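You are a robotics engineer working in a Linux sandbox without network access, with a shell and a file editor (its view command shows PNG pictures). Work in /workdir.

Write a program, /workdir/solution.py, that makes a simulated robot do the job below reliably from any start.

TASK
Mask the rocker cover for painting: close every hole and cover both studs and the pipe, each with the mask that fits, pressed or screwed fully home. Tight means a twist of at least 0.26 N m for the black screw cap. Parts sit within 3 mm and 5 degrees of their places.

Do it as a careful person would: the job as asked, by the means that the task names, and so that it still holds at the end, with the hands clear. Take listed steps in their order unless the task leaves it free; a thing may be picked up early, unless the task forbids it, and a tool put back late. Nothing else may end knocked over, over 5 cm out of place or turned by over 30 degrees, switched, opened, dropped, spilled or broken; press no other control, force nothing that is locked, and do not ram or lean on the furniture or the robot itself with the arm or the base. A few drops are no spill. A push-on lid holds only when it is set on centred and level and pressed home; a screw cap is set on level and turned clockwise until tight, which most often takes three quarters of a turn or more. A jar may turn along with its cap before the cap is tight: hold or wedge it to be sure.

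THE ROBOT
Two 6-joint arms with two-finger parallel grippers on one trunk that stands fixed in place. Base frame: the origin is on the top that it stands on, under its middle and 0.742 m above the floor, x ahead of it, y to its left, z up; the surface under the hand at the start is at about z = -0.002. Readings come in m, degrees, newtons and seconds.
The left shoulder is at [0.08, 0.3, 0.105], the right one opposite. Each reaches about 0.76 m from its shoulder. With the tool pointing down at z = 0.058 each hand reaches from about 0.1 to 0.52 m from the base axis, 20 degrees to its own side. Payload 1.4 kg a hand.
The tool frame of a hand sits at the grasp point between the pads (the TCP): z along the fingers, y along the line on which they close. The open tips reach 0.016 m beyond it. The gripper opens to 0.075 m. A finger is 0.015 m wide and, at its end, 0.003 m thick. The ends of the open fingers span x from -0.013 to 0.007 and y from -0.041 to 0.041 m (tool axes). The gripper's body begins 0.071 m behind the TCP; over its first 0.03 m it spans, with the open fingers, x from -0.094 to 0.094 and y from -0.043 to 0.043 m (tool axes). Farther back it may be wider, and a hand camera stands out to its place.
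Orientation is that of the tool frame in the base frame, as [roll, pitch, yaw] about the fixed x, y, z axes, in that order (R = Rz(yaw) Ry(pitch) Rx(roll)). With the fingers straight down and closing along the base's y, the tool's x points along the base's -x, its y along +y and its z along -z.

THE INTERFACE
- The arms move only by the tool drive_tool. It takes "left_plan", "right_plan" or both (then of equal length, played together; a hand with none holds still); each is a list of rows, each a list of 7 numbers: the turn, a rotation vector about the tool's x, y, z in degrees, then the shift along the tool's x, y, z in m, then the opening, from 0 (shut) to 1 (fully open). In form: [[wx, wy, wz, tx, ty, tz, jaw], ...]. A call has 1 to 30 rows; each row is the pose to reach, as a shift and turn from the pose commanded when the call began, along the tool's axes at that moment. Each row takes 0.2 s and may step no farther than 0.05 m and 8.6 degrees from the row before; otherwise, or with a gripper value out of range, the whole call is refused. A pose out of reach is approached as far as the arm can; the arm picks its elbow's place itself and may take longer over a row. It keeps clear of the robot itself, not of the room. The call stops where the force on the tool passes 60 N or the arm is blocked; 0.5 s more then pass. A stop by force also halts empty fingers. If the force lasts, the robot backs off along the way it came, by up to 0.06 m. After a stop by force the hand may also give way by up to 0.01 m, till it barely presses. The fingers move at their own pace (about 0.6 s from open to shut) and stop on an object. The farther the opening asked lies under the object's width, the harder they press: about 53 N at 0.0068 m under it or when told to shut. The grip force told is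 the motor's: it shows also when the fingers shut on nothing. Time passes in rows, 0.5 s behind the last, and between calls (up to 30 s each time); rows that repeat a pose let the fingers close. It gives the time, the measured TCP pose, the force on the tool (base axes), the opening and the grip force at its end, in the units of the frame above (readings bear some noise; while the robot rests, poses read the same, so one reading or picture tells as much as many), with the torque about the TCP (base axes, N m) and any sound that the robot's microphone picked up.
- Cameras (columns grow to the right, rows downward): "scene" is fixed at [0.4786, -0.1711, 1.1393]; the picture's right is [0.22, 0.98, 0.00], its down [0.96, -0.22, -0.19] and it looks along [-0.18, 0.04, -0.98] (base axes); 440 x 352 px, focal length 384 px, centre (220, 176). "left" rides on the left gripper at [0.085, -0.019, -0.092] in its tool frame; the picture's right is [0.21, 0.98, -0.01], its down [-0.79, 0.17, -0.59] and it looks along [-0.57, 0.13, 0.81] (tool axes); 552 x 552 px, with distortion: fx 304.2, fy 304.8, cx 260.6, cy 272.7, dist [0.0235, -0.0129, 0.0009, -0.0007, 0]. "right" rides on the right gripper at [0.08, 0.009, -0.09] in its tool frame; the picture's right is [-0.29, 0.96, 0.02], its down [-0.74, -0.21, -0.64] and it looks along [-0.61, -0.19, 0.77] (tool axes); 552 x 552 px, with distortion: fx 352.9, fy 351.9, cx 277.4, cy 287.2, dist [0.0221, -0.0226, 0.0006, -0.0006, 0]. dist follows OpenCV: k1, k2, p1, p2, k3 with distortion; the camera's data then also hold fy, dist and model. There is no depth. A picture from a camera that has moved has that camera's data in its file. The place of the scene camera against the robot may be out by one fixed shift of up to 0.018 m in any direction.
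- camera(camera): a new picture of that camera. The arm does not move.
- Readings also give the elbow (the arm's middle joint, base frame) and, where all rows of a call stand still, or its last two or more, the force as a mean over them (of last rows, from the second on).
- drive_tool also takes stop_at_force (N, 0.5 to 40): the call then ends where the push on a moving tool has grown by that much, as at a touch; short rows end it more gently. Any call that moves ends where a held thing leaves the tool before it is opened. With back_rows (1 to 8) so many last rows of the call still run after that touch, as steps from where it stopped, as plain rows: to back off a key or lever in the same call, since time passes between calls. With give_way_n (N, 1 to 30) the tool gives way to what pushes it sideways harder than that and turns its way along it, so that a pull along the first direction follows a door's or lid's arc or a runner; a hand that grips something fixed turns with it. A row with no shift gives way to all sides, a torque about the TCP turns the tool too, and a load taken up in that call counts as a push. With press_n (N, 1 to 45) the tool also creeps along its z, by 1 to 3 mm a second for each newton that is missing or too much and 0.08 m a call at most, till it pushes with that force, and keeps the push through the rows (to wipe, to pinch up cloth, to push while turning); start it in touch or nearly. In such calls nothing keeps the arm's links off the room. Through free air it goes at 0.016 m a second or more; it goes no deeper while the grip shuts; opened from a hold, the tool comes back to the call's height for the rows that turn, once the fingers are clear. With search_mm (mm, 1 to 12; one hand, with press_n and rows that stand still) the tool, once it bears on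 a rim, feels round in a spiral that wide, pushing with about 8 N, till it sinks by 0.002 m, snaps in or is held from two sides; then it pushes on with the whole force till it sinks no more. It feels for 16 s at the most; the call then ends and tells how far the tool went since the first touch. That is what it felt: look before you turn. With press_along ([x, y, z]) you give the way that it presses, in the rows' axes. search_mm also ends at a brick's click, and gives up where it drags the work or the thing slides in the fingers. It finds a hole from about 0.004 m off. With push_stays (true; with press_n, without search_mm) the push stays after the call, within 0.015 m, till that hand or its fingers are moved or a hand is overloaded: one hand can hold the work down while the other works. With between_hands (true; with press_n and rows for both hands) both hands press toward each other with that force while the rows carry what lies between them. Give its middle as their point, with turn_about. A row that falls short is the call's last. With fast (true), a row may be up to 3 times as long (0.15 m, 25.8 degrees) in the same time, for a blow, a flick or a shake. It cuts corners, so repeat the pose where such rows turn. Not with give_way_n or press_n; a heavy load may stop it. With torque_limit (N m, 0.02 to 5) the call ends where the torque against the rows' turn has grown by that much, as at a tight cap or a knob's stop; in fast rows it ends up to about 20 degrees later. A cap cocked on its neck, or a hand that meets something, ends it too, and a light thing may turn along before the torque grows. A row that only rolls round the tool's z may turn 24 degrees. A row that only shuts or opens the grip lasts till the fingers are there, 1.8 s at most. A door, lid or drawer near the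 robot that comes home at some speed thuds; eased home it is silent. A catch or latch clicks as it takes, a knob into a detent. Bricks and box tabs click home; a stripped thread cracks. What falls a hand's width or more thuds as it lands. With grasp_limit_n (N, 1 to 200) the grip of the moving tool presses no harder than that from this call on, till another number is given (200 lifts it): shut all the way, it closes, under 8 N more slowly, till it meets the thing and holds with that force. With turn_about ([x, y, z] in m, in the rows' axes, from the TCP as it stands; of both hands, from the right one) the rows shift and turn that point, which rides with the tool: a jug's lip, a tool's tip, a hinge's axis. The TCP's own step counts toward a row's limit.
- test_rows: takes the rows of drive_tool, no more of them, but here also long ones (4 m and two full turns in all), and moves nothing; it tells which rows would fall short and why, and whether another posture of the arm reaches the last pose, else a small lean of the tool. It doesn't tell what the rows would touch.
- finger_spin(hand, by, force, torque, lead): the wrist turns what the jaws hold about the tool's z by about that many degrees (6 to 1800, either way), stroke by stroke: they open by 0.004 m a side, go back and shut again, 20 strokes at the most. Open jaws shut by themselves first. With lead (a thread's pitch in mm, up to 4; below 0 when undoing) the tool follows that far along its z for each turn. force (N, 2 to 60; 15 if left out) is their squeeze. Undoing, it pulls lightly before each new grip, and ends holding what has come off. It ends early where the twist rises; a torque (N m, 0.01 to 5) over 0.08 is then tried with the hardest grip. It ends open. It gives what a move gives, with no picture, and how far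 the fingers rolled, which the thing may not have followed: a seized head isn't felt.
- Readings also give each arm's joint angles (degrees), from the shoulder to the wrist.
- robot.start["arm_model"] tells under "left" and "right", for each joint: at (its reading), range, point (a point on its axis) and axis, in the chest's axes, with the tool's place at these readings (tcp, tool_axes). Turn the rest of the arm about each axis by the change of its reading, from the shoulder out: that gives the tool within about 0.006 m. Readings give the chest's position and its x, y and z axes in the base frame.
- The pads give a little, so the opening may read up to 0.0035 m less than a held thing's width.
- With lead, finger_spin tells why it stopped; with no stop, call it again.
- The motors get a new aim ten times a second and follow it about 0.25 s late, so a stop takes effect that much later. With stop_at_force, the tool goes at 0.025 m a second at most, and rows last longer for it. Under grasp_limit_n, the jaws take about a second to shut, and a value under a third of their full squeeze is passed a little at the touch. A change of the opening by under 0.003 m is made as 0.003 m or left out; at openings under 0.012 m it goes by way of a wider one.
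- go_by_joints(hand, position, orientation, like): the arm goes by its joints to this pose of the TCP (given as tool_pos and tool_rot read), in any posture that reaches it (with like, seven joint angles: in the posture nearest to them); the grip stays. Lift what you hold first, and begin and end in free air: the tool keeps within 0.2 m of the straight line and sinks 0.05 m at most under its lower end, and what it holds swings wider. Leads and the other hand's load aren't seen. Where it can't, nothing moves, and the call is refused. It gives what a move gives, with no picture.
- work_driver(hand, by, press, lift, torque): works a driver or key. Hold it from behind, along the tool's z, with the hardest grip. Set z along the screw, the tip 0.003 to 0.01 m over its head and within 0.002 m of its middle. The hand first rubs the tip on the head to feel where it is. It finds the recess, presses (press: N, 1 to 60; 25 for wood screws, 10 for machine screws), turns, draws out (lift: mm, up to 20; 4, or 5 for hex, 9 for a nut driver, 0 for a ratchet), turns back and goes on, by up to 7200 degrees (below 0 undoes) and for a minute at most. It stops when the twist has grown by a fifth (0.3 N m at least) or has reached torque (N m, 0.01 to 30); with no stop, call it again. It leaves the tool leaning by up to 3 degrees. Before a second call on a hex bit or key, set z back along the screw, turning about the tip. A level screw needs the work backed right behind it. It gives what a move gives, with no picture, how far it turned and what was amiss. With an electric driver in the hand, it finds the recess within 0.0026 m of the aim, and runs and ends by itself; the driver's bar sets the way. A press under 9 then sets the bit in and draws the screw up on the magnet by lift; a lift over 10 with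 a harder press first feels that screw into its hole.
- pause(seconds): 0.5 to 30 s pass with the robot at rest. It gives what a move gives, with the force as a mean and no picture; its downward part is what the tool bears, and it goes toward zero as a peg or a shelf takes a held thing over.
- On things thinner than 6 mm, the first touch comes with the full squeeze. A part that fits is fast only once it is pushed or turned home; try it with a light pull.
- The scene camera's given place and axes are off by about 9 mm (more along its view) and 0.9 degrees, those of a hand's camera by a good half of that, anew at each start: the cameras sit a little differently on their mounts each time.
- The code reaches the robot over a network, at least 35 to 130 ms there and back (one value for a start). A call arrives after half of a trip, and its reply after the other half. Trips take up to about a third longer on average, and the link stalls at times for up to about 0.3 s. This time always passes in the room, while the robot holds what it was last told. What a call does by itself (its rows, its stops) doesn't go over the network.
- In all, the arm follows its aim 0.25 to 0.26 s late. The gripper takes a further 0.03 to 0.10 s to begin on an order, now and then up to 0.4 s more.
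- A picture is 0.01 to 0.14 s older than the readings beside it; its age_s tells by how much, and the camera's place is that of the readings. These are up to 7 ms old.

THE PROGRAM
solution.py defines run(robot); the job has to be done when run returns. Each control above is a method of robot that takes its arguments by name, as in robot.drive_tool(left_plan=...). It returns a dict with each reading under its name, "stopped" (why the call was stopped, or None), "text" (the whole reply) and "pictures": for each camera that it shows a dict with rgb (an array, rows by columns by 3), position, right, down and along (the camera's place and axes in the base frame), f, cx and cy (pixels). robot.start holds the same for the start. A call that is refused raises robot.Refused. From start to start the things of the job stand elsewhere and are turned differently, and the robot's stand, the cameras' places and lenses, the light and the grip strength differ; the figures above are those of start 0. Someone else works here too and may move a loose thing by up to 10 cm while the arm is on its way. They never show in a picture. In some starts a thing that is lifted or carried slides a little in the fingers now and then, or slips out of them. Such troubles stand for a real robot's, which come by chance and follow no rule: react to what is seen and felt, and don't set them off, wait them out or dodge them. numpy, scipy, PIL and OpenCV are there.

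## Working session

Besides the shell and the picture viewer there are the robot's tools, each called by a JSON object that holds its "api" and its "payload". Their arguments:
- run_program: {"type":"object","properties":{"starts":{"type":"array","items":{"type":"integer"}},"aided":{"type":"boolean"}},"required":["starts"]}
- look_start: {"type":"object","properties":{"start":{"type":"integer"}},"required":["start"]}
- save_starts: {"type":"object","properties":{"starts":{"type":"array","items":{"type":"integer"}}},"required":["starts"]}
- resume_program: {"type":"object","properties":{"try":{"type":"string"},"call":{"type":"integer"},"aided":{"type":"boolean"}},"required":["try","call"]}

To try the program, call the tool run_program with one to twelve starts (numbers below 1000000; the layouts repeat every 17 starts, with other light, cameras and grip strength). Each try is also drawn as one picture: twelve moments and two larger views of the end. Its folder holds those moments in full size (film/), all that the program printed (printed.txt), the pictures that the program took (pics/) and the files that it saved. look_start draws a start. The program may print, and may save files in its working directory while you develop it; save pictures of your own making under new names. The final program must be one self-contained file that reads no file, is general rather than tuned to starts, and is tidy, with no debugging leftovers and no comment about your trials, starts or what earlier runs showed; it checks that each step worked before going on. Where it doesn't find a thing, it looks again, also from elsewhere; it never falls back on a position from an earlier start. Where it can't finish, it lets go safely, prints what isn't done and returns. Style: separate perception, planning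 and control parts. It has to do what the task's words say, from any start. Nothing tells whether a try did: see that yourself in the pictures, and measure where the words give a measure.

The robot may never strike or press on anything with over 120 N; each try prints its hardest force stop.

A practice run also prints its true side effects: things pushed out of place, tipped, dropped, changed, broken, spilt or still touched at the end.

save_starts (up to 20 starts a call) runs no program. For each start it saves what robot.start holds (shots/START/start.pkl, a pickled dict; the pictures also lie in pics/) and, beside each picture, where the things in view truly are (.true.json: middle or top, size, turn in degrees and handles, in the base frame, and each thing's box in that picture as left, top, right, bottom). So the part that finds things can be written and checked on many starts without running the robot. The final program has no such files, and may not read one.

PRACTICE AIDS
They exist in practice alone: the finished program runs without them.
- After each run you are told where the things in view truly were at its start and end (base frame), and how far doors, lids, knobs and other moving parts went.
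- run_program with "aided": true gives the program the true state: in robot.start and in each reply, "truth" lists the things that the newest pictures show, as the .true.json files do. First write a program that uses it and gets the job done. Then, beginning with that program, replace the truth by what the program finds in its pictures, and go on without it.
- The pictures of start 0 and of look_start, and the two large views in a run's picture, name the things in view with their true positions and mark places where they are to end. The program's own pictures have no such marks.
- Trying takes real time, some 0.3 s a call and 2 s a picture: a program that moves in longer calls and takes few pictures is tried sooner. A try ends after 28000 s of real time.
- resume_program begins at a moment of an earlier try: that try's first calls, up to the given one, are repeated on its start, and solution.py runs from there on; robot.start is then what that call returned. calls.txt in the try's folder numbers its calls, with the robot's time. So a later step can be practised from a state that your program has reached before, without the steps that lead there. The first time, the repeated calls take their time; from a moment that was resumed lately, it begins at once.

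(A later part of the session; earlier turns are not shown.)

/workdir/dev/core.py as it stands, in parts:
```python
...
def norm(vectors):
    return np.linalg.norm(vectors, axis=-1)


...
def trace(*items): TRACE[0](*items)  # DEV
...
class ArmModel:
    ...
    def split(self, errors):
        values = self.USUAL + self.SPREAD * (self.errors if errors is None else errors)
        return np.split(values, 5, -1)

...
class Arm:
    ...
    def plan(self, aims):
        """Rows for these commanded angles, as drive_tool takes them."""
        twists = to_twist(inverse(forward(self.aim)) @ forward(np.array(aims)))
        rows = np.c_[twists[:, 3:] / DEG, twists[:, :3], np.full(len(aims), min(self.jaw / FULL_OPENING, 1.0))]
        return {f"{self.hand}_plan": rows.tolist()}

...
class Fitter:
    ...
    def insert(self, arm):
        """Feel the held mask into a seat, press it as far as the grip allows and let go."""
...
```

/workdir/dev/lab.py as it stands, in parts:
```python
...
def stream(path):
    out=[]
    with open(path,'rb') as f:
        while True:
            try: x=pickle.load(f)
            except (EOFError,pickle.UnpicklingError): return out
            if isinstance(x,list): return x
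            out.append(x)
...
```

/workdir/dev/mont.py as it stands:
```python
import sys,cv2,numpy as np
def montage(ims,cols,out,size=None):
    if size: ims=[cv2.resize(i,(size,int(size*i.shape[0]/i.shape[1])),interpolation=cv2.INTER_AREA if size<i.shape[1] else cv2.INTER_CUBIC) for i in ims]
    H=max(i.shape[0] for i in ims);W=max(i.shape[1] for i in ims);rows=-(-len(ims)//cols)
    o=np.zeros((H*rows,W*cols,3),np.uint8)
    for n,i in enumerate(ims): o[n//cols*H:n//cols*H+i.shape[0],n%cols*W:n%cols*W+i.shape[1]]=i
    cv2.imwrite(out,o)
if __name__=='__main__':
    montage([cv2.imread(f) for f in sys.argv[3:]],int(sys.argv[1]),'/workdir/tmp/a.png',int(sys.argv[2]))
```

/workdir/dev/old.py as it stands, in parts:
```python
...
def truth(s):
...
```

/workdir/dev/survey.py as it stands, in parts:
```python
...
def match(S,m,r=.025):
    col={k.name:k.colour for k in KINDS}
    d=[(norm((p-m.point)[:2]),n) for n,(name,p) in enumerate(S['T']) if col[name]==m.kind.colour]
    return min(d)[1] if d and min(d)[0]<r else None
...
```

```bash
cd /workdir && cat src/55_job.py; cat dev/lab.py
```

```text
class Handler:
    """Picks masks up, passes them from hand to hand and sets them down."""

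    CAP_GRIP = 8.0

    def __init__(self, cell, planner):
        self.cell, self.bench, self.planner = cell, cell.bench, planner

    def examine(self, arm, mask):
        """Fit the mask's pose to a new picture and to the last one of it; returns the overlap."""
        overlap = self.bench.refit(mask, self.cell.look(arm))
        if overlap < 0.45:
            mask.oddness += 2
            raise Setback("there is no such mask where it seemed to be")
        if not self.bench.open_seats(mask.kind, self.bench.masks):
            raise Setback("it is not needed")
        return overlap

    def measure_held(self, arm, is_pushed=False):
        """Find anew how the mask sits in the fingers."""
        if arm.opening < 0.3 * arm.width:
            raise Setback("it has slipped out of the fingers")
        view = self.cell.look(arm, past_other_hand=True)
        view.slack = 0.05 * MM
        arm.held = inverse(arm.tool) @ fit_held(arm.load, view, arm.tool, arm.held, arm.opening, is_pushed).pose

    def close_on(self, arm, kind, pose, grasp):
        """From in front of a mask, move the fingers round it and grip."""
        tool = pose @ grasp.pose
        pad = apply(tool, PAD_MIDDLE[None])[0]
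        arm.jaw = grasp.opening
        arm.reach(tool @ shift(z=-18 * MM))
        arm.trim(PAD_MIDDLE, pad, tool[:3, 2], 2 * MM)
        arm.reach(tool, 2 * MM)
        arm.trim(PAD_MIDDLE, pad, tool[:3, 2], 1 * MM)
        held = inverse(arm.tool) @ pose
        miss = apply(inverse(arm.tool), pad[None])[0] - PAD_MIDDLE
        arm.set_jaw(0.0, grasp_limit_n=200 if kind.plug else self.CAP_GRIP)
        trace("grip", miss / MM, grasp.width / MM, arm.opening / MM, arm.reading("gripper_force"))  # DEV
        if not (max(grasp.width - 5 * MM, 3.5 * MM) if kind.plug else 0.4 * grasp.width) < arm.opening < grasp.width + 2 * MM:
            arm.set_jaw(max(grasp.opening, arm.opening + FINGER_GAP), grasp_limit_n=200)
            arm.reach(tool @ shift(z=-APPROACH))
            raise Setback("the fingers did not close on it as planned")
        arm.load, arm.held, arm.width = kind, shift(y=-miss[1]) @ held, grasp.width

    def pick(self, mask):
        cell = self.cell
        arm = min(cell.arms, key=lambda arm: abs(norm((mask.point - arm.model.base()[:3, 3])[:2]) - 0.25))
        arm.jaw, mask.patches = FULL_OPENING, []
        cell.go_viewing(arm, mask.point, without=(mask,))
        self.examine(arm, mask)
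        for _ in range(4):
            planned = mask.pose
            cost, arm, grasp = self.planner.pick(mask.kind, planned, (mask,))
            if arm is None:
                raise Setback("no way to grip it")
            trace("plan", arm.hand, cost, grasp.part, grasp.opening / MM, grasp.pitch / DEG, (arm.model.joints(planned @ grasp.pose) / DEG).astype(int))  # DEV
            cell.approach(arm, planned @ grasp.pose @ shift(z=-APPROACH), planned @ grasp.pose, grasp.opening)
            overlap = self.examine(arm, mask)
            pose = nearest_alike(mask.kind, mask.pose, planned)
            change = to_twist(inverse(planned @ grasp.pose) @ pose @ grasp.pose)
            in_reach = joint_room(arm.joints(pose @ grasp.pose @ shift(z=np.array([0, -18 * MM])))).min() > 0.5 * DEG
            if overlap > 0.7 and norm(change[:3]) < 8 * MM and norm(change[3:]) < 8 * DEG and in_reach:
                self.close_on(arm, mask.kind, pose, grasp)
                self.bench.masks.remove(mask)
                arm.rise(45 * MM)
                return
        raise Setback("its pose stays unclear")

    def hand_over(self, giver, grasps):
        """Pass the held mask to the other hand, which takes it by one of these grasps."""
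        cell, kind = self.cell, giver.load
        taker = cell.other(giver)
        pose, grasp = handover(cell.space(giver, alone=True), cell.space(taker, alone=True), giver.held, giver.opening, grasps, cell.random)
        cell.go(giver, giver.model.joints(pose @ inverse(giver.held)))
        taker.jaw = 55 * MM
        cell.approach(taker, pose @ grasp.pose @ shift(z=-APPROACH), pose @ grasp.pose)
        trace("handover", pose[:3, 3] / MM, (giver.q / DEG).astype(int), (taker.q / DEG).astype(int), grasp.pitch / DEG)  # DEV
        self.measure_held(giver)
        expected = giver.tool @ giver.held
        view = cell.look(taker, past_other_hand=True)
        view.slack = 0.05 * MM
        patch = Patch(view, kind, apply(expected, kind.middle[None])[0], 6 * MM)
        shape = held_shape(kind, giver.held, giver.opening)
        fit = fit_pose(shape, [patch], expected, near_to(expected, expected @ shift(*kind.middle), pose_spread(2, 1.5)))
        trace("offered", kind, shape, fit, [patch], (fit.pose - expected)[:3, 3] / MM)  # DEV
        if fit.overlap < 0.4 or angle_between(fit.pose[:3, 2], pose[:3, 2]) > 15 * DEG:
            raise Setback("it is not offered as planned")
        self.close_on(taker, kind, nearest_alike(kind, fit.pose, pose), grasp)
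        giver.release()
        giver.reach(giver.tool @ shift(z=-APPROACH))
        taker.reach(taker.tool @ shift(z=-20 * MM))

    def set_down(self, arm):
        tool, kind = self.planner.resting_place(arm), arm.load
        self.cell.approach(arm, shift(z=APPROACH) @ tool, tool)
        arm.reach(shift(z=6 * MM) @ tool)
        arm.lower(np.zeros(3), tool[2, 3] - 5 * MM)
        self.bench.masks.append(Mask(kind, apply(arm.tool @ arm.held, kind.middle[None])[0], 0.0, 8 * MM, 0.0))
        trace("set down", kind.name, self.bench.masks[-1].point / MM)  # DEV
        arm.relax()
        arm.release()
        arm.rise(APPROACH)


class Fitter:
    """Puts held masks into their seats and makes them fast."""

    # Where to try for the seat, along and across the tool's x; the camera tells the first less well.
    SEARCH = MM * np.array([(0, 0), (0, 0), (1, 0), (-1, 0), (0, 1), (0, -1), (2, 0), (-2, 0),
                            (1.2, 1), (-1.2, -1), (1.2, -1), (-1.2, 1), (3, 0), (-3, 0)])
    # Pushes as force and sideways wiggle, in newtons.
    STRAIGHT_PUSHES = [(force, 0) for force in (13, 20, 27, 34, 41, PRESS_FORCE, PRESS_FORCE)]
    PLUG_PUSHES = [(6, 3), (12, 4), *STRAIGHT_PUSHES[1:], (20, 7), (27, 9), (34, 9), *STRAIGHT_PUSHES[-3:]]
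    CAP_PUSHES = [(4, 2), (4, 2)]
    TIGHT_TORQUE = 0.45

    def __init__(self, cell, planner, handler):
        self.cell, self.planner, self.handler = cell, planner, handler

    def bring_over(self, arm):
        """Carry the mask over a seat, and again if it has slipped on the way."""
        for _ in range(3):
            seat, home = self.planner.seat(arm)
            if home is None:
                break
            before, tool = arm.held, home @ inverse(arm.held)
            self.cell.approach(arm, shift(z=seat.kind.depth + HOVER) @ tool, tool)
            self.handler.measure_held(arm)
            if angle_between(before[:3, 2], arm.held[:3, 2]) < 4 * DEG:
                return seat, home
        raise Setback("it can't be brought over a seat")

    def try_entry(self, arm, seat, home, nudge):
        """Set the mask's end down on its seat; returns how far it sinks in."""
        kind = seat.kind
        tip, tool = apply(arm.held, kind.tip[None])[0], home @ inverse(arm.held)
        target = apply(seat.mouth, kind.tip[None])[0] + nudge @ unit(tool[:3, :2].T * [1, 1, 0])
        arm.reach(shift(z=kind.depth + 6 * MM) @ tool)
        arm.trim(tip, target, jacobian(arm.q, tip)[:3, 1], 0.5 * MM)
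        arm.lower(tip, target[2] - 11 * MM)
        self.handler.measure_held(arm, is_pushed=True)
        trace("entry", seat, arm, nudge / MM)  # DEV
        return self.depth_in(arm, seat)

    @staticmethod
    def depth_in(arm, seat):
        return seat.point[2] - apply(arm.tool @ arm.held, seat.kind.tip[None])[0, 2]

    def insert(self, arm):
        """Feel the held mask into a seat, press it as far as the grip allows and let go."""
        seat, home = self.bring_over(arm)
        kind, axis, has_touched = seat.kind, arm.held[:3, 2], False
        seat.spin += to_twist(inverse(seat.home) @ home)[5]
        seat.failures += 1
        arm.heard = ""
        for nudge in np.r_[[(0, 4 * MM)], self.SEARCH] if kind.is_screwed else self.SEARCH:
            depth = self.try_entry(arm, seat, home, nudge)
            if depth > (2.5 if has_touched else 3.0 if kind.plug and not kind.is_screwed else 6.5) * MM:
                if self.push_in(arm, seat, home):
                    break
            else:
                self.settle_depth(arm, depth)
                has_touched = True
            arm.rise(max(depth, 0) + 4 * MM)
            if angle_between(axis, arm.held[:3, 2]) > 10 * DEG:
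                raise Setback("it has turned in the fingers")
        else:
            raise Setback("it does not find its seat")
        seat.is_taken, seat.seen = True, home
        arm.relax()
        arm.release()
        seat.is_fast = "snap" in arm.heard
        arm.rise(APPROACH)
        self.inspect(arm, seat)

    @staticmethod
    def settle_depth(arm, depth):
        """The mask rests on the rim: that tells how far from the camera it is."""
        sight = (arm.tool @ arm.held @ shift(*arm.load.middle) - arm.tool @ arm.model.mount())[:3, 3]
        arm.held = shift(*(sight * (depth - 0.5 * MM) / min(sight[2], -0.5 * norm(sight))) @ arm.tool[:3, :3]) @ arm.held

    def push_in(self, arm, seat, home):
        """Push a mask on that seems to have entered; returns whether it has."""
        kind = seat.kind
        if kind.is_screwed:
            return True
        tool, tip = home @ inverse(arm.held), apply(arm.held, kind.tip[None])[0]
        self.press(arm, tool, tip, self.PLUG_PUSHES if kind.plug else self.CAP_PUSHES)
        if "snap" in arm.heard:
            return True
        self.handler.measure_held(arm, is_pushed=True)
        return self.depth_in(arm, seat) > 0.35 * kind.depth

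    @staticmethod
    def press(arm, tool, point, pushes):
        """Give these pushes, each with a wiggle that frees caught edges, until the mask snaps home."""
        for force, wiggle in pushes:
            if "snap" in arm.heard:
                break
            q = arm.joints(shift(z=arm.tool[2, 3] - tool[2, 3]) @ tool)
            force = min(force, press_limit(q, point))
            aims = [press_aim(q, point, force, wiggle * way, 0.1 * wiggle * way[0]) for way in circle(1, 4) if wiggle]
            arm.command([*aims, press_aim(q, point, force)], 0.6, rest=1)
            trace("press", force, (arm.tool - tool)[2, 3] / MM, arm.heard)  # DEV
        arm.command([arm.joints(shift(z=arm.tool[2, 3] - tool[2, 3]) @ tool)], 0.6)

    def inspect(self, arm, seat):
        """Look whether a mask sits straight in its seat, and whether it is down."""
        view = self.cell.look(arm)
        fit = fit_seated(seat.kind, view, seat.home)
        seat.seen = fit.pose
        seat.is_fast &= seat.height < 3 * MM
        if fit.overlap < 0.55 or seat.tilt > (12 if seat.is_fast or not seat.kind.plug else 8) * DEG:
            self.cell.bench.unseat(seat)
            self.cell.bench.note_masks(view)
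            raise Setback("it does not sit straight in its seat")

    def make_fast(self, seat):
        arm = self.screw(seat) if seat.kind.is_screwed else self.press_from_above(seat)
        arm.jaw = 50 * MM
        arm.rise(APPROACH)
        self.inspect(arm, seat)

    def press_from_above(self, seat):
        cell = self.cell
        _, tool, touch, arm = min(((*pressing(cell.space(arm, (seat,), alone=True), seat, arm.q), arm) for arm in cell.arms),
                                  key=lambda option: option[0])
        if tool is None:
            raise Setback("no way to press it")
        arm.jaw, arm.heard = 0.0, ""
        cell.approach(arm, shift(z=seat.kind.depth + HOVER) @ tool, tool)
        self.inspect(arm, seat)
        top = apply(tool, touch[None])[0]
        arm.reach(shift(z=seat.height + 6 * MM) @ tool)
        arm.trim(touch, top + seat.height * UP, jacobian(arm.q, touch)[:3, 1], 0.8 * MM)
        arm.lower(touch, top[2] - 4 * MM)
        self.press(arm, shift(*(arm.place_of(touch) - top)[:2]) @ tool, touch, self.STRAIGHT_PUSHES)
        seat.is_fast = "snap" in arm.heard
        arm.rise(8 * MM)
        return arm

    def screw(self, seat):
        """Turn the cap clockwise, stroke by stroke, until the twist has grown well beyond tight."""
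        cell, torques, turned = self.cell, [0.05], 0.0
        arm = max(cell.arms, key=lambda arm: screwing(cell.space(arm, (seat,), alone=True), seat)[2])
        arm.width = seat.kind.holds[0].widths[0][1]
        while not seat.is_fast:
            tool, stroke, _ = screwing(cell.space(arm, (seat,), alone=True), seat)
            if stroke == 0 or turned > 7 * np.pi:
                raise Setback("it can't be turned tight")
            arm.jaw = arm.width + 3 * FINGER_GAP
            cell.approach(arm, arm.raised(tool, 30 * MM), tool)
            self.inspect(arm, seat)
            tool = shift(z=np.clip(seat.height, 0, 7 * MM) + 1 * MM) @ tool
            self.grip_bar(arm, tool)
            turned += self.turn_cap(arm, seat, tool, stroke, torques)
            arm.relax()
            arm.release()
            arm.rise(22 * MM)
        return arm

    def turn_cap(self, arm, seat, tool, stroke, torques):
        """One stroke, in steps that shorten as the twist grows over that of the free cap; returns its angle."""
        axis, spin = apply(inverse(tool), seat.point[None])[0], seat.spin
        angle, step = 0.0, 3 * DEG
        while angle < stroke and not seat.is_fast:
            angle = min(angle + step, stroke)
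            goal = turned_about(shift(z=arm.tool[2, 3] - tool[2, 3]) @ tool, seat.point, -angle * UP)
            arm.command([press_aim(arm.joints(goal), axis, 6.0)], rest=0)
            seat.spin = spin - angle + to_twist(arm.tool @ inverse(goal))[5]
            torque = arm.reading("wrist_torque")[2]
            twist = torque - max(np.median(torques), 0)
            torques.append(min(torque, 0.3))
            trace("screw", angle / DEG, torque, arm.heard) if twist > 0.06 or angle == stroke else 0  # DEV
            seat.is_fast = twist > self.TIGHT_TORQUE
            step = 3 * DEG if twist > 0.1 else min(2 * step, (7.5 if seat.height < 2.5 * MM else 15) * DEG)
        return angle

    @staticmethod
    def grip_bar(arm, tool):
        for lift in (0.0, 3 * MM):
            arm.reach(shift(z=lift) @ tool, 2.5 * MM)
            arm.trim(PAD_MIDDLE, apply(tool, PAD_MIDDLE[None])[0], UP, 1.5 * MM)
            arm.set_jaw(0.0, grasp_limit_n=200)
            if abs(arm.opening - arm.width) < 4 * MM:
                return
            arm.release()
        raise Setback("the fingers did not close on its bar")


# ======================================================================================
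# The job
# ======================================================================================

class Job:
    """Takes the masks one by one, and gets over setbacks by looking again and planning anew."""

    def __init__(self, cell):
        self.cell, self.bench = cell, cell.bench
        self.planner = Planner(cell)
        self.handler = Handler(cell, self.planner)
        self.fitter = Fitter(cell, self.planner, self.handler)

    def attempt(self, name, step, *arguments):
        """Run a step, planning anew where a way is barred. After a setback, bring the hands into free air."""
        for plans_left in reversed(range(10)):
            try:
                step(*arguments)
                return True
            except (Setback, self.cell.robot.Refused) as setback:
                trace("SETBACK", name, setback)  # DEV
                if not (plans_left and isinstance(setback, Barred)):
                    print(f"{name}: {setback}")
                    break
        for arm in self.cell.arms:
            with contextlib.suppress(Setback, self.cell.robot.Refused):
                self.cell.get_clear(arm)
        return False

    def advance(self, arm):
        """Take the held mask one step on its way."""
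        self.handler.measure_held(arm)
        kind, other = arm.load, self.cell.other(arm)
        part, pitch = grip_of(kind, arm.held)
        if part == TOP and abs(pitch) < SIDEWAYS:
            if self.planner.seat(arm)[1] is not None:
                return self.fitter.insert(arm)
        elif part != ENDS and len(self.planner.taking_grasps(arm if part == TOP else other, kind).cost):
            return self.handler.hand_over(arm, self.planner.taking_grasps(other, kind, FOOT if part == TOP else TOP))
        return self.handler.set_down(arm)

    def deliver(self):
        """Empty the hands: into a seat if it can be done, and else onto the bench."""
        steps = [self.advance] * 6 + [self.handler.set_down] * 6 + [Arm.release] * 2
        while steps and any(arm.load for arm in self.cell.arms):
            arm = next(arm for arm in self.cell.arms if arm.load)
            del steps[:1 if self.attempt(arm.load.name, steps[0], arm) else 2]

    def secure(self):
        """Make fast what has been put in; what will not go home is to be taken out again."""
        for seat in self.bench.seats:
            for _ in range(3 if seat.kind.is_screwed else 2):
                if seat.is_taken and not seat.is_fast:
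                    self.attempt(seat.kind.name, self.fitter.make_fast, seat)
            if seat.is_taken and not seat.is_fast and seat.failures < 3:
                self.bench.unseat(seat)

    def next_mask(self, patience):
        colours = {seat.kind.colour for seat in self.bench.seats if not seat.is_taken}
        masks = [mask for mask in self.bench.masks if mask.kind.colour in colours and mask.oddness + 0.5 * mask.failures < patience]
        return min(masks, key=lambda mask: (self.bench.kinds.index(mask.kind), mask.oddness + mask.failures), default=None)

    def work(self):
        """Fit masks until all seats are taken; the longer the search, the less likely ones are tried."""
        searches, patience = self.cell.searches(), LIKELY
        for _ in range(90):
            taken = sum(seat.is_taken for seat in self.bench.seats)
            if taken == len(self.bench.seats):
                return
            mask = self.next_mask(patience)
            if mask is None:
                search = next(searches, None)
                if search is None:
                    return
                trace("search", search[1])  # DEV
                self.attempt("search", *search)
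                patience += 0.1
                continue
            mask.failures += 1
            trace("next", mask.kind.name, mask.point / MM, mask.oddness, mask.failures)  # DEV
            self.attempt(mask.kind.name, self.handler.pick, mask)
            self.deliver()
            self.secure()
            if sum(seat.is_taken for seat in self.bench.seats) > taken:
                searches, patience = self.cell.searches(), LIKELY

    def report(self):
        for seat in self.bench.seats:
            if not seat.is_fast:
                state = "is not fully home" if seat.is_taken else "is not fitted"
                print(f"Not done: the {seat.kind.name} at x = {seat.point[0]:.2f}, y = {seat.point[1]:.2f} {state}.")
        if all(seat.is_fast for seat in self.bench.seats):
            print("All masks are home.")


def run(robot):
    cell = Cell(robot)
    try:
        cell.calibrate()
    except (Setback, robot.Refused) as setback:
        print(f"Not done: no mask is fitted, since {setback}.")
        return
    job = Job(cell)
    job.attempt("boards", cell.look_at_boards)
    job.work()
    for arm in cell.arms:
        job.attempt("parking", cell.park, arm, 80)
    job.report()
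# development helpers: a logging robot and a small stand-in for the task layer
import sys,pickle,time,json; sys.path.insert(0,'/workdir/dev')
from core import *
np.set_printoptions(precision=2,suppress=True,linewidth=200)
def stream(path):
    out=[]
    with open(path,'rb') as f:
        while True:
            try: x=pickle.load(f)
            except (EOFError,pickle.UnpicklingError): return out
            if isinstance(x,list): return x
            out.append(x)
class Log:
    def __init__(s,robot):
        s.robot=robot; s.log=[]; s.Refused=robot.Refused; s.start=robot.start; s.truth=robot.start.get('truth'); s.fixed={}
        s.file=None if isinstance(robot,Replay) else open('log.pkl','wb'); s.add('start',{},robot.start)
    def add(s,n,k,r):
        if s.file: pickle.dump((n,k,packed(n,r)),s.file); s.file.flush()
        s.log.append((n,k,{x:r[x] for x in('t','heard') if x in r}))
        if r.get('truth'): s.truth=r['truth']; s.fixed={**{t['name']:t for t in r['truth']},**s.fixed}
    def __getattr__(s,n):
        f=getattr(s.robot,n)
        def g(**k):
            try: r=f(**k)
            except s.Refused as e: s.add(n,k,{'refused':str(e),'pictures':{}}); raise
            s.add(n,k,r); return r
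        return g
def overlay(view,solids,pose,size=200,text='',patch=None,zoom=0.75):
    P=solids.edges(view,pose)[1]; c=(P.min(0)+P.max(0))/2; z=size/2*zoom/max(abs(P-c).max(),5); M=np.c_[np.eye(2)*z,size/2-z*c]
    im=(255*(view.rgb[...,::-1]/255.)**0.7).astype('u1'); im[view.hidden>0]=im[view.hidden>0]*0.8+np.array([40,0,40])
    if patch is not None: im=np.dstack([patch.likeness*255,patch.likeness*255,patch.blob*255]).astype('u1')
    im=cv2.warpAffine(im,M,(size,size),flags=cv2.INTER_CUBIC)
    for q in (P-c)*z+size/2: im[int(round(q[1])),int(round(q[0]))]=(255,255,255) if patch is None else (0,0,255)
    cv2.putText(im,text,(1,11),0,.38,(0,0,0),2); cv2.putText(im,text,(1,11),0,.38,(255,255,255)); return im
from mont import montage
import traceback,copy,os
class Tracer:
    "writes trace.txt, fits.pkl and sheets of the fits"
    def __init__(s,R): s.R=R; s.f=open('trace.txt','w'); s.ims=[]; s.fits=[]; s.t0=time.time(); s.last=None; TRACE[0]=s
    def now(s): return next(r['t'] for _,_,r in s.R.log[::-1] if 't' in r)
    def __call__(s,tag,*a):
        f=lambda x:'['+' '.join(f'{v:.1f}' if x.dtype.kind=='f' else str(v) for v in x.ravel())+']' if isinstance(x,np.ndarray) and x.ndim else f'{float(x):.3g}' if isinstance(x,(float,np.floating,np.ndarray)) else str(x)
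        if a and isinstance(a[0],Kind):
            kind,solids,fit,patches=a[:4]; pose,ov=fit.pose,fit.overlap; n=len(s.fits); ims=[]
            for p in patches:
                try: ims.append(cv2.imencode('.jpg',overlay(p.view,solids,pose,260,f'{n} {tag} {ov:.2f}',zoom=.55),[1,93])[1])
                except Exception: pass
            s.fits.append(ims)
            a=(f'#{n}',kind.name.split()[0],*([(pose@shift(*kind.middle))[:3,3]/MM] if tag=='examine' else []),f'tilt {np.arccos(np.clip(pose[2,2],-1,1))/DEG:.0f} ov {ov:.2f}/{fit.merit:.2f}')+a[4:]
        if tag=='entry':
            seat,arm,nudge=a; t=true_thing(s.R,seat.kind.name,seat.point) if s.R.truth else {}
            a=(nudge,((arm.tool@arm.held)[:3,3]-seat.point)/MM,arm.reading('contact_force')[2],'true',t.get('centre',[0,0,0])[2],t.get('tilt'))
        if tag=='SETBACK': a+=([x.name for x in traceback.extract_tb(a[1].__traceback__)][1:],)
        if tag in('press','screw'):
            s.f.write((f'\n[{len(s.R.log)-1}] {tag}' if s.last!=tag else '')+' '+'/'.join(f(round(x,1 if abs(x)>1.5 else 2) if not isinstance(x,str) else x) for x in a if not isinstance(x,str) or x))
        else: s.f.write(f'\n[{len(s.R.log)-1} t{s.now():.0f}] {tag} '+' '.join(map(f,a)))
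        s.last=tag; s.f.flush()
    def close(s):
        pickle.dump(s.fits,open('fits.pkl','wb'))
        s('sounds',[(n,r['heard']) for n,(_,_,r) in enumerate(s.R.log) if r.get('heard') not in(None,'snap')],'real',time.time()-s.t0,'cpu',time.process_time(),'rss',__import__('resource').getrusage(0).ru_maxrss//1024)
def packed(n,r):
    return {**r,'pictures':{c:{**p,'rgb':cv2.imencode('.png',np.ascontiguousarray(p['rgb'],np.uint8))[1]} for c,p in r['pictures'].items()} if n in('start','camera') else {}}
def unpacked(r): return {**r,'pictures':{c:{**p,'rgb':cv2.imdecode(p['rgb'],1)} for c,p in r['pictures'].items()}}
class End(BaseException): pass
class Replay:
    "plays a logged run back; ends where the calls differ"
    class Refused(Exception): pass
    def __init__(s,run,upto=10**9): s.log=stream(f'/workdir/runs/{run}/log.pkl'); s.start=unpacked(s.log[0][2]); s.n=0; s.upto=upto
    def __getattr__(s,name):
        def g(**k):
            s.n+=1
            if s.n>=min(len(s.log),s.upto+1) or s.log[s.n][0]!=name or set(k)!=set(s.log[s.n][1]): raise End(s.n,name)
            if 'refused' in s.log[s.n][2]: raise s.Refused(s.log[s.n][2]['refused'])
            return unpacked(s.log[s.n][2])
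        return g
def heard(text): return [l for l in text.split('\n') if not l.startswith(('t:','left_','right_','chest'))]
def true_thing(R,name,near):
    T=[t for t in R.truth if t['name']==name]
    return min(T,key=lambda t:norm(np.subtract(t['centre'],near))) if T else {}
```

```bash
cd /workdir && for r in 023_start7 023_start11 023_start13 023_start16; do echo == $r; grep -E "press|grip|next" runs/$r/trace.txt | head -42 | cut -c1-170 | awk '/next/{k=$4; next} {print k, $0}' | grep -v "^black"; done | head -90; cat dev/calls.py; sed -n 1,30p dev/survey.py
```

```text
== 023_start7
blue [271 t338] grip [0.7 -0.7 1.4] 15.4 12.9 56.4
blue [283] press 6/10.1 12/8.3 20/3.2 27/0.31 34/-2.9 41/-10.9/snap
blue [309 t395] grip [-0.1 -0.6 0.2] 15.4 12.9 56.2
blue [323] press 6/9.9 12/4.1 20/1.11 27/-2.7 34/-8 41/-14.3/snap
blue [344 t442] grip [1.0 -0.5 -1.2] 15.4 12.9 55.9
blue [363] press 6/10.6 12/5.5 20/3.3 27/1.04 34/-2.7 41/-8.6/snap
orange [389 t508] grip [0.1 -0.4 -0.7] 12.3 10.9 55.9
orange [405] press 6/1.27 12/0.06 20/-2 27/-6.1 34/-7.8/snap
red [424 t560] grip [0.1 0.5 1.3] 21.6 11.8 5.4
red [443] press 4/2.8 4/-3.1
green [460 t614] grip [0.8 0.0 1.3] 13.4 9.5 6
green [472] press 4/0.76 4/1.01
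green [487] press 13/0.43 20/-1.41/snap
blue [501 t668] grip [-0.6 0.3 0.0] 15.4 12.9 55.9
blue [515] press 6/12.5 12/10.9 20/5.5 27/2.9 34/-1.19 41/-8.6/snap
green [538 t721] grip [-0.7 0.8 -1.9] 13.4 7.6 12.4
yellow [565 t757] grip [-0.5 0.8 0.8] 7.71 6.2 55
yellow [578 t777] grip [0.3 0.5 0.6] 12.3 10.4 55.8
yellow [601] press 6/6 12/4.5 20/-0.25 27/-3 34/-8.5 41/-10.1 48/-11.4 48/-11.5 20/-2.9 27/-7.4 34/-13.2/snap
red [625 t856] SETBACK red pipe cap no way to grip it ['pick']
yellow [638 t881] grip [-0.3 0.7 0.4] 7.71 6.2 55.9
yellow [652 t904] grip [-0.7 -1.0 0.3] 12.3 10.4 56.4
yellow [688] press 6/10.8 12/9.4 20/5.3 27/2.4 34/-0.44 41/-4.7/snap
yellow [701 t968] SETBACK yellow bung no way to grip it ['pick']
== 023_start11
blue [105 t139] grip [0.5 0.8 -0.5] 14.1 12 50.9
blue [116] press 6/9.1 12/5 20/3.1 27/1.6 34/-4.9/snap
blue [314 t389] grip [-0.3 -0.6 -1.7] 14.1 12 51.3
blue [328] press 6/10.7 12/5.8 20/4.3 27/3 34/-1.29 41/-6.4/snap
blue [349 t436] grip [-0.4 -0.1 -1.4] 14.1 12.1 50.6
blue [364] press 6/6.1 12/4.5 20/2.3
blue [369 t465] SETBACK blue bung stopped in row 2 (left hand): the force on the tool passed its limit at 60 N (the readings are from after the stop); the commanded pose is no
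blue [400 t512] grip [0.9 -0.9 -3.1] 14.1 12.1 50.6
blue [434] press 6/12.6 12/11.8 20/11.3 27/9.1 34/5.7 41/5.1 48/4.5 48/4.5 20/10.4 27/-4.2/snap
blue [456] press 13/3.7 20/3 27/1.8 34/-2.1 41/-2.6 48/-3.3 48/-3.4
blue [474] press 13/3.6 20/3.1 27/1.7 34/-2 41/-2.7 48/-3.3 48/-3.3
blue [499 t641] grip [-0.4 0.3 -1.9] 14.1 12.6 50.7
blue [520] press 6/7.7 12/6.3 20/3 27/0.02 34/-5.8 41/-10.6 48/-12 48/-12.2 20/-2 27/-4.5 34/-9.6 41/-10.9 48/-12 48/-12
blue [562] press 13/5 20/4.6 27/1.7 34/-1.07 41/-1.9 48/-2.9 48/-2.9
blue [587] press 13/5.2 20/4.4 27/1.06 34/-1.27 41/-2.1 48/-2.5 48/-2.5
blue [610 t788] grip [0.9 -0.5 -0.9] 14.1 12.5 51.1
blue [629] press 6/6.8 12/6.4 20/5.5 27/4.1 34/-0.8 41/-3 48/-3.7 48/-3.8 20/2.5 27/2.2 34/-2.4 41/-3.2 48/-3.7 48/-3.9
blue [651 t847] SETBACK blue bung it does not sit straight in its seat ['make_fast', 'press_from_above', 'inspect']
blue [670 t874] grip [0.3 -0.9 2.9] 14.1 12.6 51.1
blue [686] press 6/5 12/3.6 20/-0 27/-3.7 34/-8.9 41/-10.9 48/-12.3 48/-12.4 20/-3.5 27/-4.9 34/-9.8 41/-11.3 48/-12.6 48/-12.6
blue [722 t957] grip [0.0 -0.2 0.8] 14.1 12.6 51.2
blue [746] press 6/10.3 12/9 20/7.7 27/6.5 34/-0.52 41/-5.7 48/-6.5 48/-6.5 20/-0.92 27/-4.8 34/-9 41/-10.5 48/-11.3 48/-11.3
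blue [785 t1046] grip [-1.1 0.0 -2.0] 14.1 12.6 51.3
blue [835 t1128] grip [-0.5 -0.6 -0.1] 14.1 12.6 50.9
blue [854] press 6/8.5 12/6.9 20/4.4 27/0.07 34/-6.1 41/-7.6 48/-9.1 48/-9.2 20/-0.35 27/-2 34/-7.1 41/-8.6 48/-9.7 48/-9.9
blue [881 t1202] SETBACK blue bung it does not sit straight in its seat ['make_fast', 'press_from_above', 'inspect']
== 023_start13
blue [253 t294] grip [0.7 0.5 1.1] 14.7 13.1 58.9
blue [266] press 6/5.2 12/3.3 20/-1.9/snap
blue [285 t339] grip [0.2 -0.1 0.1] 14.7 13.1 58.7
blue [298] press 6/5.9 12/4.6 20/2.7 27/-5.2/snap
blue [319 t386] grip [-0.3 -0.9 -0.6] 14.7 13.1 59.5
blue [329] press 6/9.7 12/6.1 20/1.6 27/-1.41/snap
orange [346 t424] grip [-0.2 -0.6 1.1] 11.7 10.6 59.1
orange [358] press 6/0.89 12/-0.48/snap
red [374 t463] grip [-0.5 -0.2 -0.3] 20.5 17 6
red [407] press 4/27.3 4/23.3
red [425 t528] grip [-0.4 -0.9 -1.0] 20.5 18.9 10.8
red [445 t563] grip [0.1 0.0 0.6] 20.5 19.8 4.9
red [462] press 4/3 4/0.16
red [477] press 13/0.5/snap
green [493 t623] grip [-0.4 0.4 -1.1] 12.7 9 34.8
green [506] press 4/-0.1/snap
green [521 t656] grip [1.0 -0.1 1.1] 12.7 11.8 4.6
green [534] press 4/-0.06/snap
yellow [553 t698] grip [0.3 0.9 1.4] 7.33 6.1 58.5
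yellow [567 t720] grip [0.4 0.9 -1.0] 11.7 10.2 58.5
yellow [585] press 6/3.6 12/2.6 20/1.8 27/-0.94 34/-5.1 41/-6.4 48/-7.5 48/-7.7 20/-0.47 27/-3.4 34/-7 41/-8.2 48/-9.2 48/-9.7
blue [615 t792] grip [-0.7 0.1 -0.2] 14.7 13.1 58.8
blue [632] press 6/5.9 12/4.6 20/3.4 27/-1.44/snap
yellow [649 t839] grip [-0.4 0.6 -0.6] 7.33 6.4 58.9
yellow [662 t860] grip [-0.2 1.0 0.6] 11.7 10.6 58.7
yellow [679] press 6/4.8 12/4.2 20/2.8 27/2.3 31/1.9 31/1.9 31/1.9 31/1.8 20/3
yellow [690 t901] SETBACK yellow bung stopped in row 7 (right hand): the arm was blocked; the commanded pose is now the measured one ['advance', 'insert', 'push_in', 'press', 'c
yellow [701] press 6/4.3 12/2.3 20/-1.6 27/-4.8/snap
== 023_start16
blue [109 t141] grip [0.3 -0.1 -2.8] 14.9 13.3 53.6
blue [122] press 6/11 12/7 20/3.7 27/0.21 34/-3.5 41/-8.5/snap
blue [144 t189] grip [0.5 -0.5 0.1] 14.9 12.9 54
blue [160] press 6/10.1 12/4.4 20/1.6 27/-5.7 34/-11.8/snap
blue [179 t237] grip [-0.7 0.0 -1.5] 14.9 13.3 54.3
blue [198] press 6/11.6 12/6.5 20/4.4 27/1.39 34/-2.7 41/-8.6/snap
blue [220 t293] grip [0.6 -0.1 -0.8] 14.9 13.3 53.8
blue [234] press 6/11.3 12/6 20/3.2 27/0.21 34/-7.5/snap
# calls.py RUN first last [hand] -> commanded rows and readings of these calls
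import sys; sys.path.insert(0,'/workdir/dev')
from lab import *
L=stream('/workdir/runs/'+sys.argv[1].replace('_','_start')+'/log.pkl')
for n in range(int(sys.argv[2]),int(sys.argv[3])+1):
    name,k,r=L[n]
    if name=='camera':
        print(n,'camera',k['camera'],*[f"{t['name'][:3]}{(np.array(t['centre'])*1e3).round().astype(int)}t{t['tilt']}" for t in r.get('truth',[]) if len(sys.argv)>4 and t['name'].startswith(tuple(sys.argv[4:]))]); continue
    if 't' not in r or name=='test_rows': print(n,name,r.get('refused','')); continue
    h=k.get('hand') or ('left' if 'left_plan' in k else 'right'); P=np.array(k.get(h+'_plan',[[0]*7]))
    f=lambda x,d=0:'['+' '.join(f'{v:.{d}f}' for v in x)+']'
    print(n,f"t{r['t']:.1f}",h[0],name[:2],len(P),'rot',f(P[-1,:3]),'sh',f(P[-1,3:6]*1e3),'pos',f(np.array(r[h+'_tool_pos'])*1e3),'q',f(np.delete(r[h+'_joint angles'],2)),'F',f(r[h+'_contact_force']),f"o{r[h+'_opening']*1e3:.1f}",r.get('heard') or '',(r['stopped'] or '')[:60])
import sys; sys.path.insert(0,'/workdir/dev')
from lab import *
import core,cases,glob,old
from caselib import crop
def surveys():
    for f in sorted(glob.glob('/workdir/runs/02[12]_start*/survey.pkl'),key=lambda f:int(f.split('start')[1].split('/')[0])):
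        S=pickle.load(open(f,'rb')); s=S['start']=int(f.split('start')[1].split('/')[0]); T=[]
        for t in [t for _,L in S['truths'] for t in L]+old.truth(s):
            if not any(o['name']==t['name'] and norm(np.subtract(o['centre'],t['centre'])[:2])<0.03 for o in T): T.append(t)
        t0=[t for t in T if t['name']=='rocker cover'][0]; z0=min(t['foot_top_z'][0] for t in T if t['name']=='mask board')
        W=S['cover']@inverse(shift(*t0['centre'][:2],z0)@turn('z',t0['yaw']*DEG))
        S['T']=[(t['name'],apply(W,np.array([t['centre']]))[0]) for t in T if t['name'] not in('rocker cover','mask board')]
        S['TB']=[(apply(W,np.array([t['centre']]))[0],t['yaw']+to_twist(W)[5]/DEG) for t in T if t['name']=='mask board']
        S['B']=Bench(S['cover'],S['scale'],S['bases'])
        yield S
def match(S,m,r=.025):
    col={k.name:k.colour for k in KINDS}
    d=[(norm((p-m.point)[:2]),n) for n,(name,p) in enumerate(S['T']) if col[name]==m.kind.colour]
    return min(d)[1] if d and min(d)[0]<r else None
if __name__=='__main__':
    ims=[]
    for S in surveys():
        B=S['B']
        for v in S['V'][:None if len(sys.argv)>1 else -6]:
            w=cases.unpack_view(v['view']); w.doubt=.003 if v['cam']!='scene' else .035 if S['start']==55 else .006; B.note_boards(w,find_rims(w)); before={id(m):m.doubt for m in B.masks}; B.note_masks(w)
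            for m in B.masks:
                if before.get(id(m))!=m.doubt or not hasattr(m,'w'): m.w=w
        found={}; false=[]
        for m in sorted(B.masks,key=lambda m:m.oddness):
            n=match(S,m)
```

```bash
cd /workdir && python dev/calls.py 023_11 360 376 blue rock | cut -c1-200; cat > dev/presses.py <<'E'
import sys,re,glob; sys.path.insert(0,'/workdir/dev')
from lab import *
for run in sys.argv[1:]:
    d='/workdir/runs/'+run.replace('_','_start'); L=stream(d+'/log.pkl'); kind=''
    print(run,'non-move sounds',[(n,c,r['heard']) for n,(c,k,r) in enumerate(L) if r.get('heard') and c!='drive_tool'],set(r.get('heard') for c,k,r in L))
    for line in open(d+'/trace.txt'):
        if ' next ' in line: kind=line.split()[3]
        m=re.match(r'\[(\d+)\] press (.*)',line)
        if m and int(m[1])<700 and not(run=='023_11' and int(m[1])>370):
            n=int(m[1]); h='left' if 'left_plan' in L[n][1] else 'right'
            print(kind,n,' '.join(f"{p.split('/')[0]}:{L[n+i][2][h+'_contact_force'][2]:.0f}|{norm(np.array(L[n+i][2][h+'_contact_force'][:2])):.0f}" for i,p in enumerate(m[2].split())), 'S'*('snap' in line))
E
python dev/presses.py 023_7 023_11 023_13; python - <<'E'
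import sys; sys.path.insert(0,'/workdir/dev')
from lab import *
L=stream('/workdir/runs/023_start11/log.pkl')
print([k for k in next(r for c,k,r in L if c=='camera')], [k for k in next(r for c,k,r in L if c=='test_rows')])
print(L[367][2]['stopped'])
E
```

```text
360 t451.5 l dr 2 rot [-0 -0 0] sh [-0 1 0] pos [328 -79 80] q [54 51 40 80 89 7] F [-3 4 -1] o12.6  
361 t452.8 l dr 3 rot [-0 1 -0] sh [2 0 10] pos [328 -79 79] q [54 52 40 80 89 7] F [-1 3 2] o12.6  
362 t453.8 l dr 2 rot [-0 1 -0] sh [1 0 6] pos [328 -79 78] q [54 52 40 80 89 7] F [-2 3 3] o12.6  
363 camera left blu[ 336 -232   47]t0 blu[ 341 -307   47]t0 blu[ 94 -93  10]t0 blu[327 -83  58]t2 roc[ 334 -195   33]t0
364 t457.0 l dr 10 rot [1 -0 0] sh [5 -3 -2] pos [328 -79 73] q [54 51 43 78 89 6] F [-1 1 2] o12.6  
365 t460.3 l dr 13 rot [-1 3 0] sh [8 2 23] pos [328 -79 72] q [54 51 43 78 89 6] F [-1 0 12] o12.6  
366 t461.6 l dr 3 rot [-1 4 0] sh [10 3 26] pos [327 -79 69] q [54 50 45 77 89 6] F [-0 -2 21] o12.6  
367 t462.8 l dr 2 rot [-1 3 0] sh [9 2 23] pos [327 -80 67] q [54 50 46 76 89 6] F [0 -2 6] o12.6 snap stopped in row 2 (left hand): the force on the tool passed i
368 t463.8 l go 1 rot [0 0 0] sh [0 0 0] pos [327 -80 68] q [54 50 46 76 88 6] F [-0 -1 1] o12.6  
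369 t464.6 r go 1 rot [0 0 0] sh [0 0 0] pos [304 -390 292] q [-20 -20 88 70 90 -0] F [0 1 0] o28.5  
370 t466.5 l dr 6 rot [1 -5 -0] sh [-10 -1 -50] pos [326 -79 84] q [54 50 42 79 89 6] F [-1 1 -8] o12.6  
371 camera left blu[ 336 -232   54]t3 blu[ 341 -307   50]t3 blu[ 94 -93  10]t0 blu[327 -82  62]t0 roc[ 334 -194   41]t3
372 test_rows 
373 t470.9 l dr 15 rot [-11 7 -91] sh [8 1 12] pos [322 -74 85] q [49 46 50 86 90 92] F [1 -3 -2] o12.6  
374 camera left blu[ 333 -228   51]t1 blu[ 340 -303   49]t1 blu[ 94 -93  10]t0 blu[318 -78  62]t3 roc[ 329 -191   37]t1
375 t473.3 l dr 5 rot [5 1 2] sh [2 3 -25] pos [322 -74 128] q [49 38 54 83 90 92] F [1 -2 1] o12.6 pop 
376 camera left blu[ 333 -228   51]t1 blu[ 341 -303   49]t1 blu[ 94 -93  10]t0 blu[320 -81 108]t7 roc[ 329 -191   37]t1
023_7 non-move sounds [] {None, 'snap', 'thud, thud'}
blue 283 6:8|1 12:11|1 20:15|1 27:26|2 34:29|1 41:35|1 S
blue 323 6:7|1 12:9|1 20:21|2 27:25|1 34:32|3 41:40|3 S
blue 363 6:6|2 12:8|1 20:19|2 27:24|1 34:30|2 41:35|2 S
orange 405 6:4|2 12:12|1 20:20|0 27:25|1 34:34|1 S
red 443 4:1|2 4:2|1 
green 472 4:4|2 4:4|3 
green 487 13:13|2 20:20|1 S
blue 515 6:6|2 12:11|1 20:13|1 27:24|2 34:31|1 41:35|3 S
yellow 601 6:8|3 12:8|0 20:19|2 27:26|1 34:33|1 41:42|2 48:47|3 48:47|2 20:23|3 27:22|2 34:26|8 S
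yellow 688 6:5|1 12:10|1 20:13|1 27:23|2 34:31|2 41:38|0 S
023_11 non-move sounds [] {None, 'snap', 'pop', 'thud, thud, thud, thud'}
blue 116 6:8|2 12:9|1 20:19|3 27:26|1 34:30|1 S
blue 328 6:6|1 12:8|1 20:19|0 27:25|0 34:30|1 41:37|0 S
blue 364 6:2|1 12:12|1 20:21|2 
023_13 non-move sounds [] {None, 'snap'}
blue 266 6:6|2 12:12|3 20:17|1 S
blue 298 6:7|1 12:12|2 20:19|2 27:22|1 S
blue 329 6:4|2 12:10|0 20:15|1 27:25|1 S
orange 358 6:7|2 12:14|4 S
red 407 4:8|2 4:3|2 
red 462 4:1|3 4:4|2 
red 477 13:14|2 S
green 506 4:5|3 S
green 534 4:4|3 S
yellow 585 6:6|2 12:12|1 20:19|1 27:23|1 34:33|2 41:41|3 48:49|3 48:49|3 20:23|3 27:23|6 34:25|1 41:31|6 48:31|3 48:38|3 
blue 632 6:5|3 12:10|1 20:19|1 27:23|2 S
yellow 679 6:8|2 12:12|2 20:20|1 27:28|2 31:30|3 31:31|2 31:32|2 31:31|3 20:21|1 
['stopped', 'text', 'taken', 'truth', 'pictures'] ['stopped', 'text', 'every row is in reach', 'truth', 'pictures']
stopped in row 2 (left hand): the force on the tool passed its limit at 60 N (the readings are from after the stop); the commanded pose is now the measured one
```

```bash
cd /workdir && python - <<'E'
import sys; sys.path.insert(0,'/workdir/dev')
import old,collections,numpy as np
print([t for t in old.truth(7) if t['name'].startswith('yellow')][0])
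C=collections.defaultdict(collections.Counter)
for s in range(80):
    for t in old.truth(s):
        if t['name'] not in('rocker cover','mask board'): C[t['name']][int(round(t['tilt']/3)*3)]+=1
for k,v in C.items(): print(k,sorted(v.items()))
for s in (7,24,41):
    print(s,sorted([(t['name'][:3],*(np.array(t['centre'][:2])*1e3).round().astype(int).tolist(),round(t['yaw']),t['tilt']) for t in old.truth(s) if t['name'][:3] in('yel','ora','red')]))
E
cat dev/caselib.py dev/refit.py dev/cases.py | cut -c1-260
```

```text
{'name': 'yellow bung', 'centre': [0.483, -0.354, 0.005], 'size': [0.017, 0.017, 0.034], 'yaw': -82.0, 'tilt': 99, 'foot_top_z': [-0.007, 0.018]}
blue bung [(0, 314), (15, 3), (18, 2), (66, 1)]
yellow bung [(0, 2), (3, 3), (39, 1), (42, 8), (84, 3), (99, 298), (114, 5)]
green stud cap [(0, 136)]
red pipe cap [(0, 80)]
black screw cap [(0, 80)]
orange sensor mask [(18, 64), (21, 1), (30, 15)]
7 [('ora', 112, 98, -91, 19), ('red', 388, 171, 46, 0), ('yel', 171, -150, 164, 99), ('yel', 450, 161, -31, 99), ('yel', 451, -606, -48, 99), ('yel', 483, -354, -82, 99)]
24 [('ora', 112, 98, -91, 19), ('red', 388, 171, 46, 0), ('yel', 170, -150, 169, 99), ('yel', 450, 161, -31, 99), ('yel', 451, -606, -48, 99), ('yel', 483, -354, -82, 99)]
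41 [('ora', 112, 98, -91, 19), ('red', 388, 171, 46, 0), ('yel', 169, -145, 156, 99), ('yel', 450, -612, -48, 99), ('yel', 451, 155, -31, 99), ('yel', 488, -357, -82, 99)]
import sys; sys.path.insert(0,'/workdir/dev')
from lab import *
import core,cases,glob
def load(run):
    C=stream(glob.glob('/workdir/runs/'+run.replace('_','_start')+'/cases.pkl')[0])
    for c in C: c['run']=run
    return C
_B={}
def bench(c):
    k=(c['run'])
    if k not in _B: _B[k]=Bench(c['cover'],c['scale'],list(ARM_ROOTS.values()))
    B=_B[k]; B.boards=c['boards']; B.stand=c['stand']; return B
def kind_of(c): return [k for k in bench(c).kinds if k.name==c['kind']][0]
def truth_of(c,near):
    t0=[t for t in c['truth0'] if t['name']=='rocker cover'][0]; z0=min(t['foot_top_z'][0] for t in c['truth0'] if t['name']=='mask board')
    W=c['cover']@inverse(shift(*t0['centre'][:2],z0)@turn('z',t0['yaw']*DEG))
    T=[(apply(W,np.array([t['centre']]))[0],t['tilt']) for t in c['truth'] if t['name']==c['kind']]
    return min(T,key=lambda t:norm(t[0]-near),default=(np.full(3,np.nan),np.nan))
def point_of(c):
    k=kind_of(c); a=c['args']
    return apply(a[0]@a[1],k.middle[None])[0] if c['tag']=='held' else apply(a[0],k.middle[None])[0] if c['tag']=='seated' else a[0]
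def crop(im,v,p,size=170,r=.03):
    c=v.project(p[None])[0]; z=size/2/(r/norm(p-v.eye)*v.focal[0]); return cv2.warpAffine(im,np.c_[np.eye(2)*z,size/2-z*c],(size,size),flags=cv2.INTER_CUBIC)
# refit.py RUN TAG[,TAG] [n ...] [-v] : fits again offline, prints errors against the truth; pictures of the listed ones
import sys; sys.path.insert(0,'/workdir/dev')
from caselib import *
args=[a for a in sys.argv[1:] if a[0]!='-']; only=list(map(int,args[2:])); last={}; ims=[]; E={}
if '-v' in sys.argv: VERBOSE.append(1)
def tr(tag,*a):
    if isinstance(a[0],Kind): last['a']=a
    else: print('   ',tag,*[x.ravel() if isinstance(x,np.ndarray) else x for x in a])
TRACE[0]=tr; t0=time.time()
for run in args[0].split(','):
  C=load(run); m=None
  for i,c in enumerate(C):
    needed=c['tag']=='examine' and i+1<len(C) and C[i+1]['n'] in only and C[i+1]['tag']=='examine' and C[i+1]['args'][3]
    if c['tag'] not in args[1] or (only and c['n'] not in only and not needed): continue
    v=cases.unpack_view(c['view']); k=kind_of(c); a=c['args']; last.clear()
    if c['tag']=='held':
        pushed=len(a)>3 and (a[3] is True or np.ndim(a[3]) and a[3][2]>3*MM); held=a[1]
        fit_held(k,v,a[0],held,a[2],bool(pushed))
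    elif c['tag']=='seated': fit_seated(k,v,*a)
    else:
        B=bench(c); m=Mask(k,a[0],a[1],a[2],0,patches=m.patches if m and a[3] else []); B.masks=[m]; B.refit(m,v)
    if not last: print(c['n'],'nothing'); continue
    k,shape,f,P=last['a'][:4]; p=apply(f.pose,k.middle[None])[0]; t,tilt=truth_of(c,p); mine=np.arccos(f.pose[2,2])/DEG; e=(p-t)/MM
    E.setdefault((c['tag'],k.name),[]).append([*e,mine-tilt,f.overlap,f.merit])
    if only or abs(mine-tilt)>6 or f.overlap<.8 or abs(e[2])>4: print(run,c['n'],c['tag'],k.name.split()[0],f'tilt {mine:.0f}/{tilt} ov {f.overlap:.2f}/{f.merit:.2f}',e.round(1))
    if c['n'] in only: ims.append(overlay(v,shape,f.pose,220,f"{c['n']} {f.overlap:.2f}/{f.merit:.2f}",zoom=.6,patch=P[-1] if '-p' in sys.argv else None))
if not only:
    for k,e in E.items(): print(*k,len(e),'median',np.nanmedian(e,0).round(2),'mad',(1.5*np.nanmedian(abs(e-np.nanmedian(e,0)),0))[:4].round(1))
print('cpu',round(time.time()-t0))
if ims: ims+=[ims[0]*0]*(-len(ims)%6 if len(ims)>6 else 0); cv2.imwrite('/workdir/tmp/a.png',np.vstack([np.hstack(ims[i:i+6]) for i in range(0,len(ims),6)]))
# records the inputs of every fit, with the truth, for offline tests
import sys,pickle,copy; sys.path.insert(0,'/workdir/dev')
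import numpy as np, cv2, core
def pack_view(v):
    d=dict(vars(v)); d['rgb']=cv2.imencode('.png',v.rgb)[1]; d['hidden']=cv2.imencode('.png',v.hidden)[1]; return copy.deepcopy(d)
def unpack_view(d):
    v=core.View.__new__(core.View); vars(v).update({"doubt":.003,**copy.deepcopy(d)}); v.rgb=cv2.imdecode(d['rgb'],1); v.hidden=cv2.imdecode(d['hidden'],0); return v
def record(R,T):
    S={}; F=open('cases.pkl','wb')
    init=core.Bench.__init__
    def init2(B,*a): init(B,*a); S['B']=B
    core.Bench.__init__=init2
    def add(tag,kind,view,**k):
        B=S['B']; pickle.dump(dict(tag=tag,n=len(T.fits),call=len(R.log)-1,kind=kind.name,scale=B.scale,cover=B.cover,view=pack_view(view),truth=R.truth,truth0=list(R.fixed.values()),boards=copy.deepcopy(B.boards),stand=B.stand,**copy.deepcopy(k)),F); F.flush(
    fh,fs,rf=core.fit_held,core.fit_seated,core.Bench.refit
    def fit_held(kind,view,*a,**k): add('held',kind,view,args=a,kw=k); return fh(kind,view,*a,**k)
    def fit_seated(kind,view,*a): add('seated',kind,view,args=a); return fs(kind,view,*a)
    def refit(B,m,view): add('examine',m.kind,view,args=(m.point,m.floor,m.doubt,len(m.patches))); return rf(B,m,view)
    core.fit_held,core.fit_seated,core.Bench.refit=fit_held,fit_seated,refit
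```

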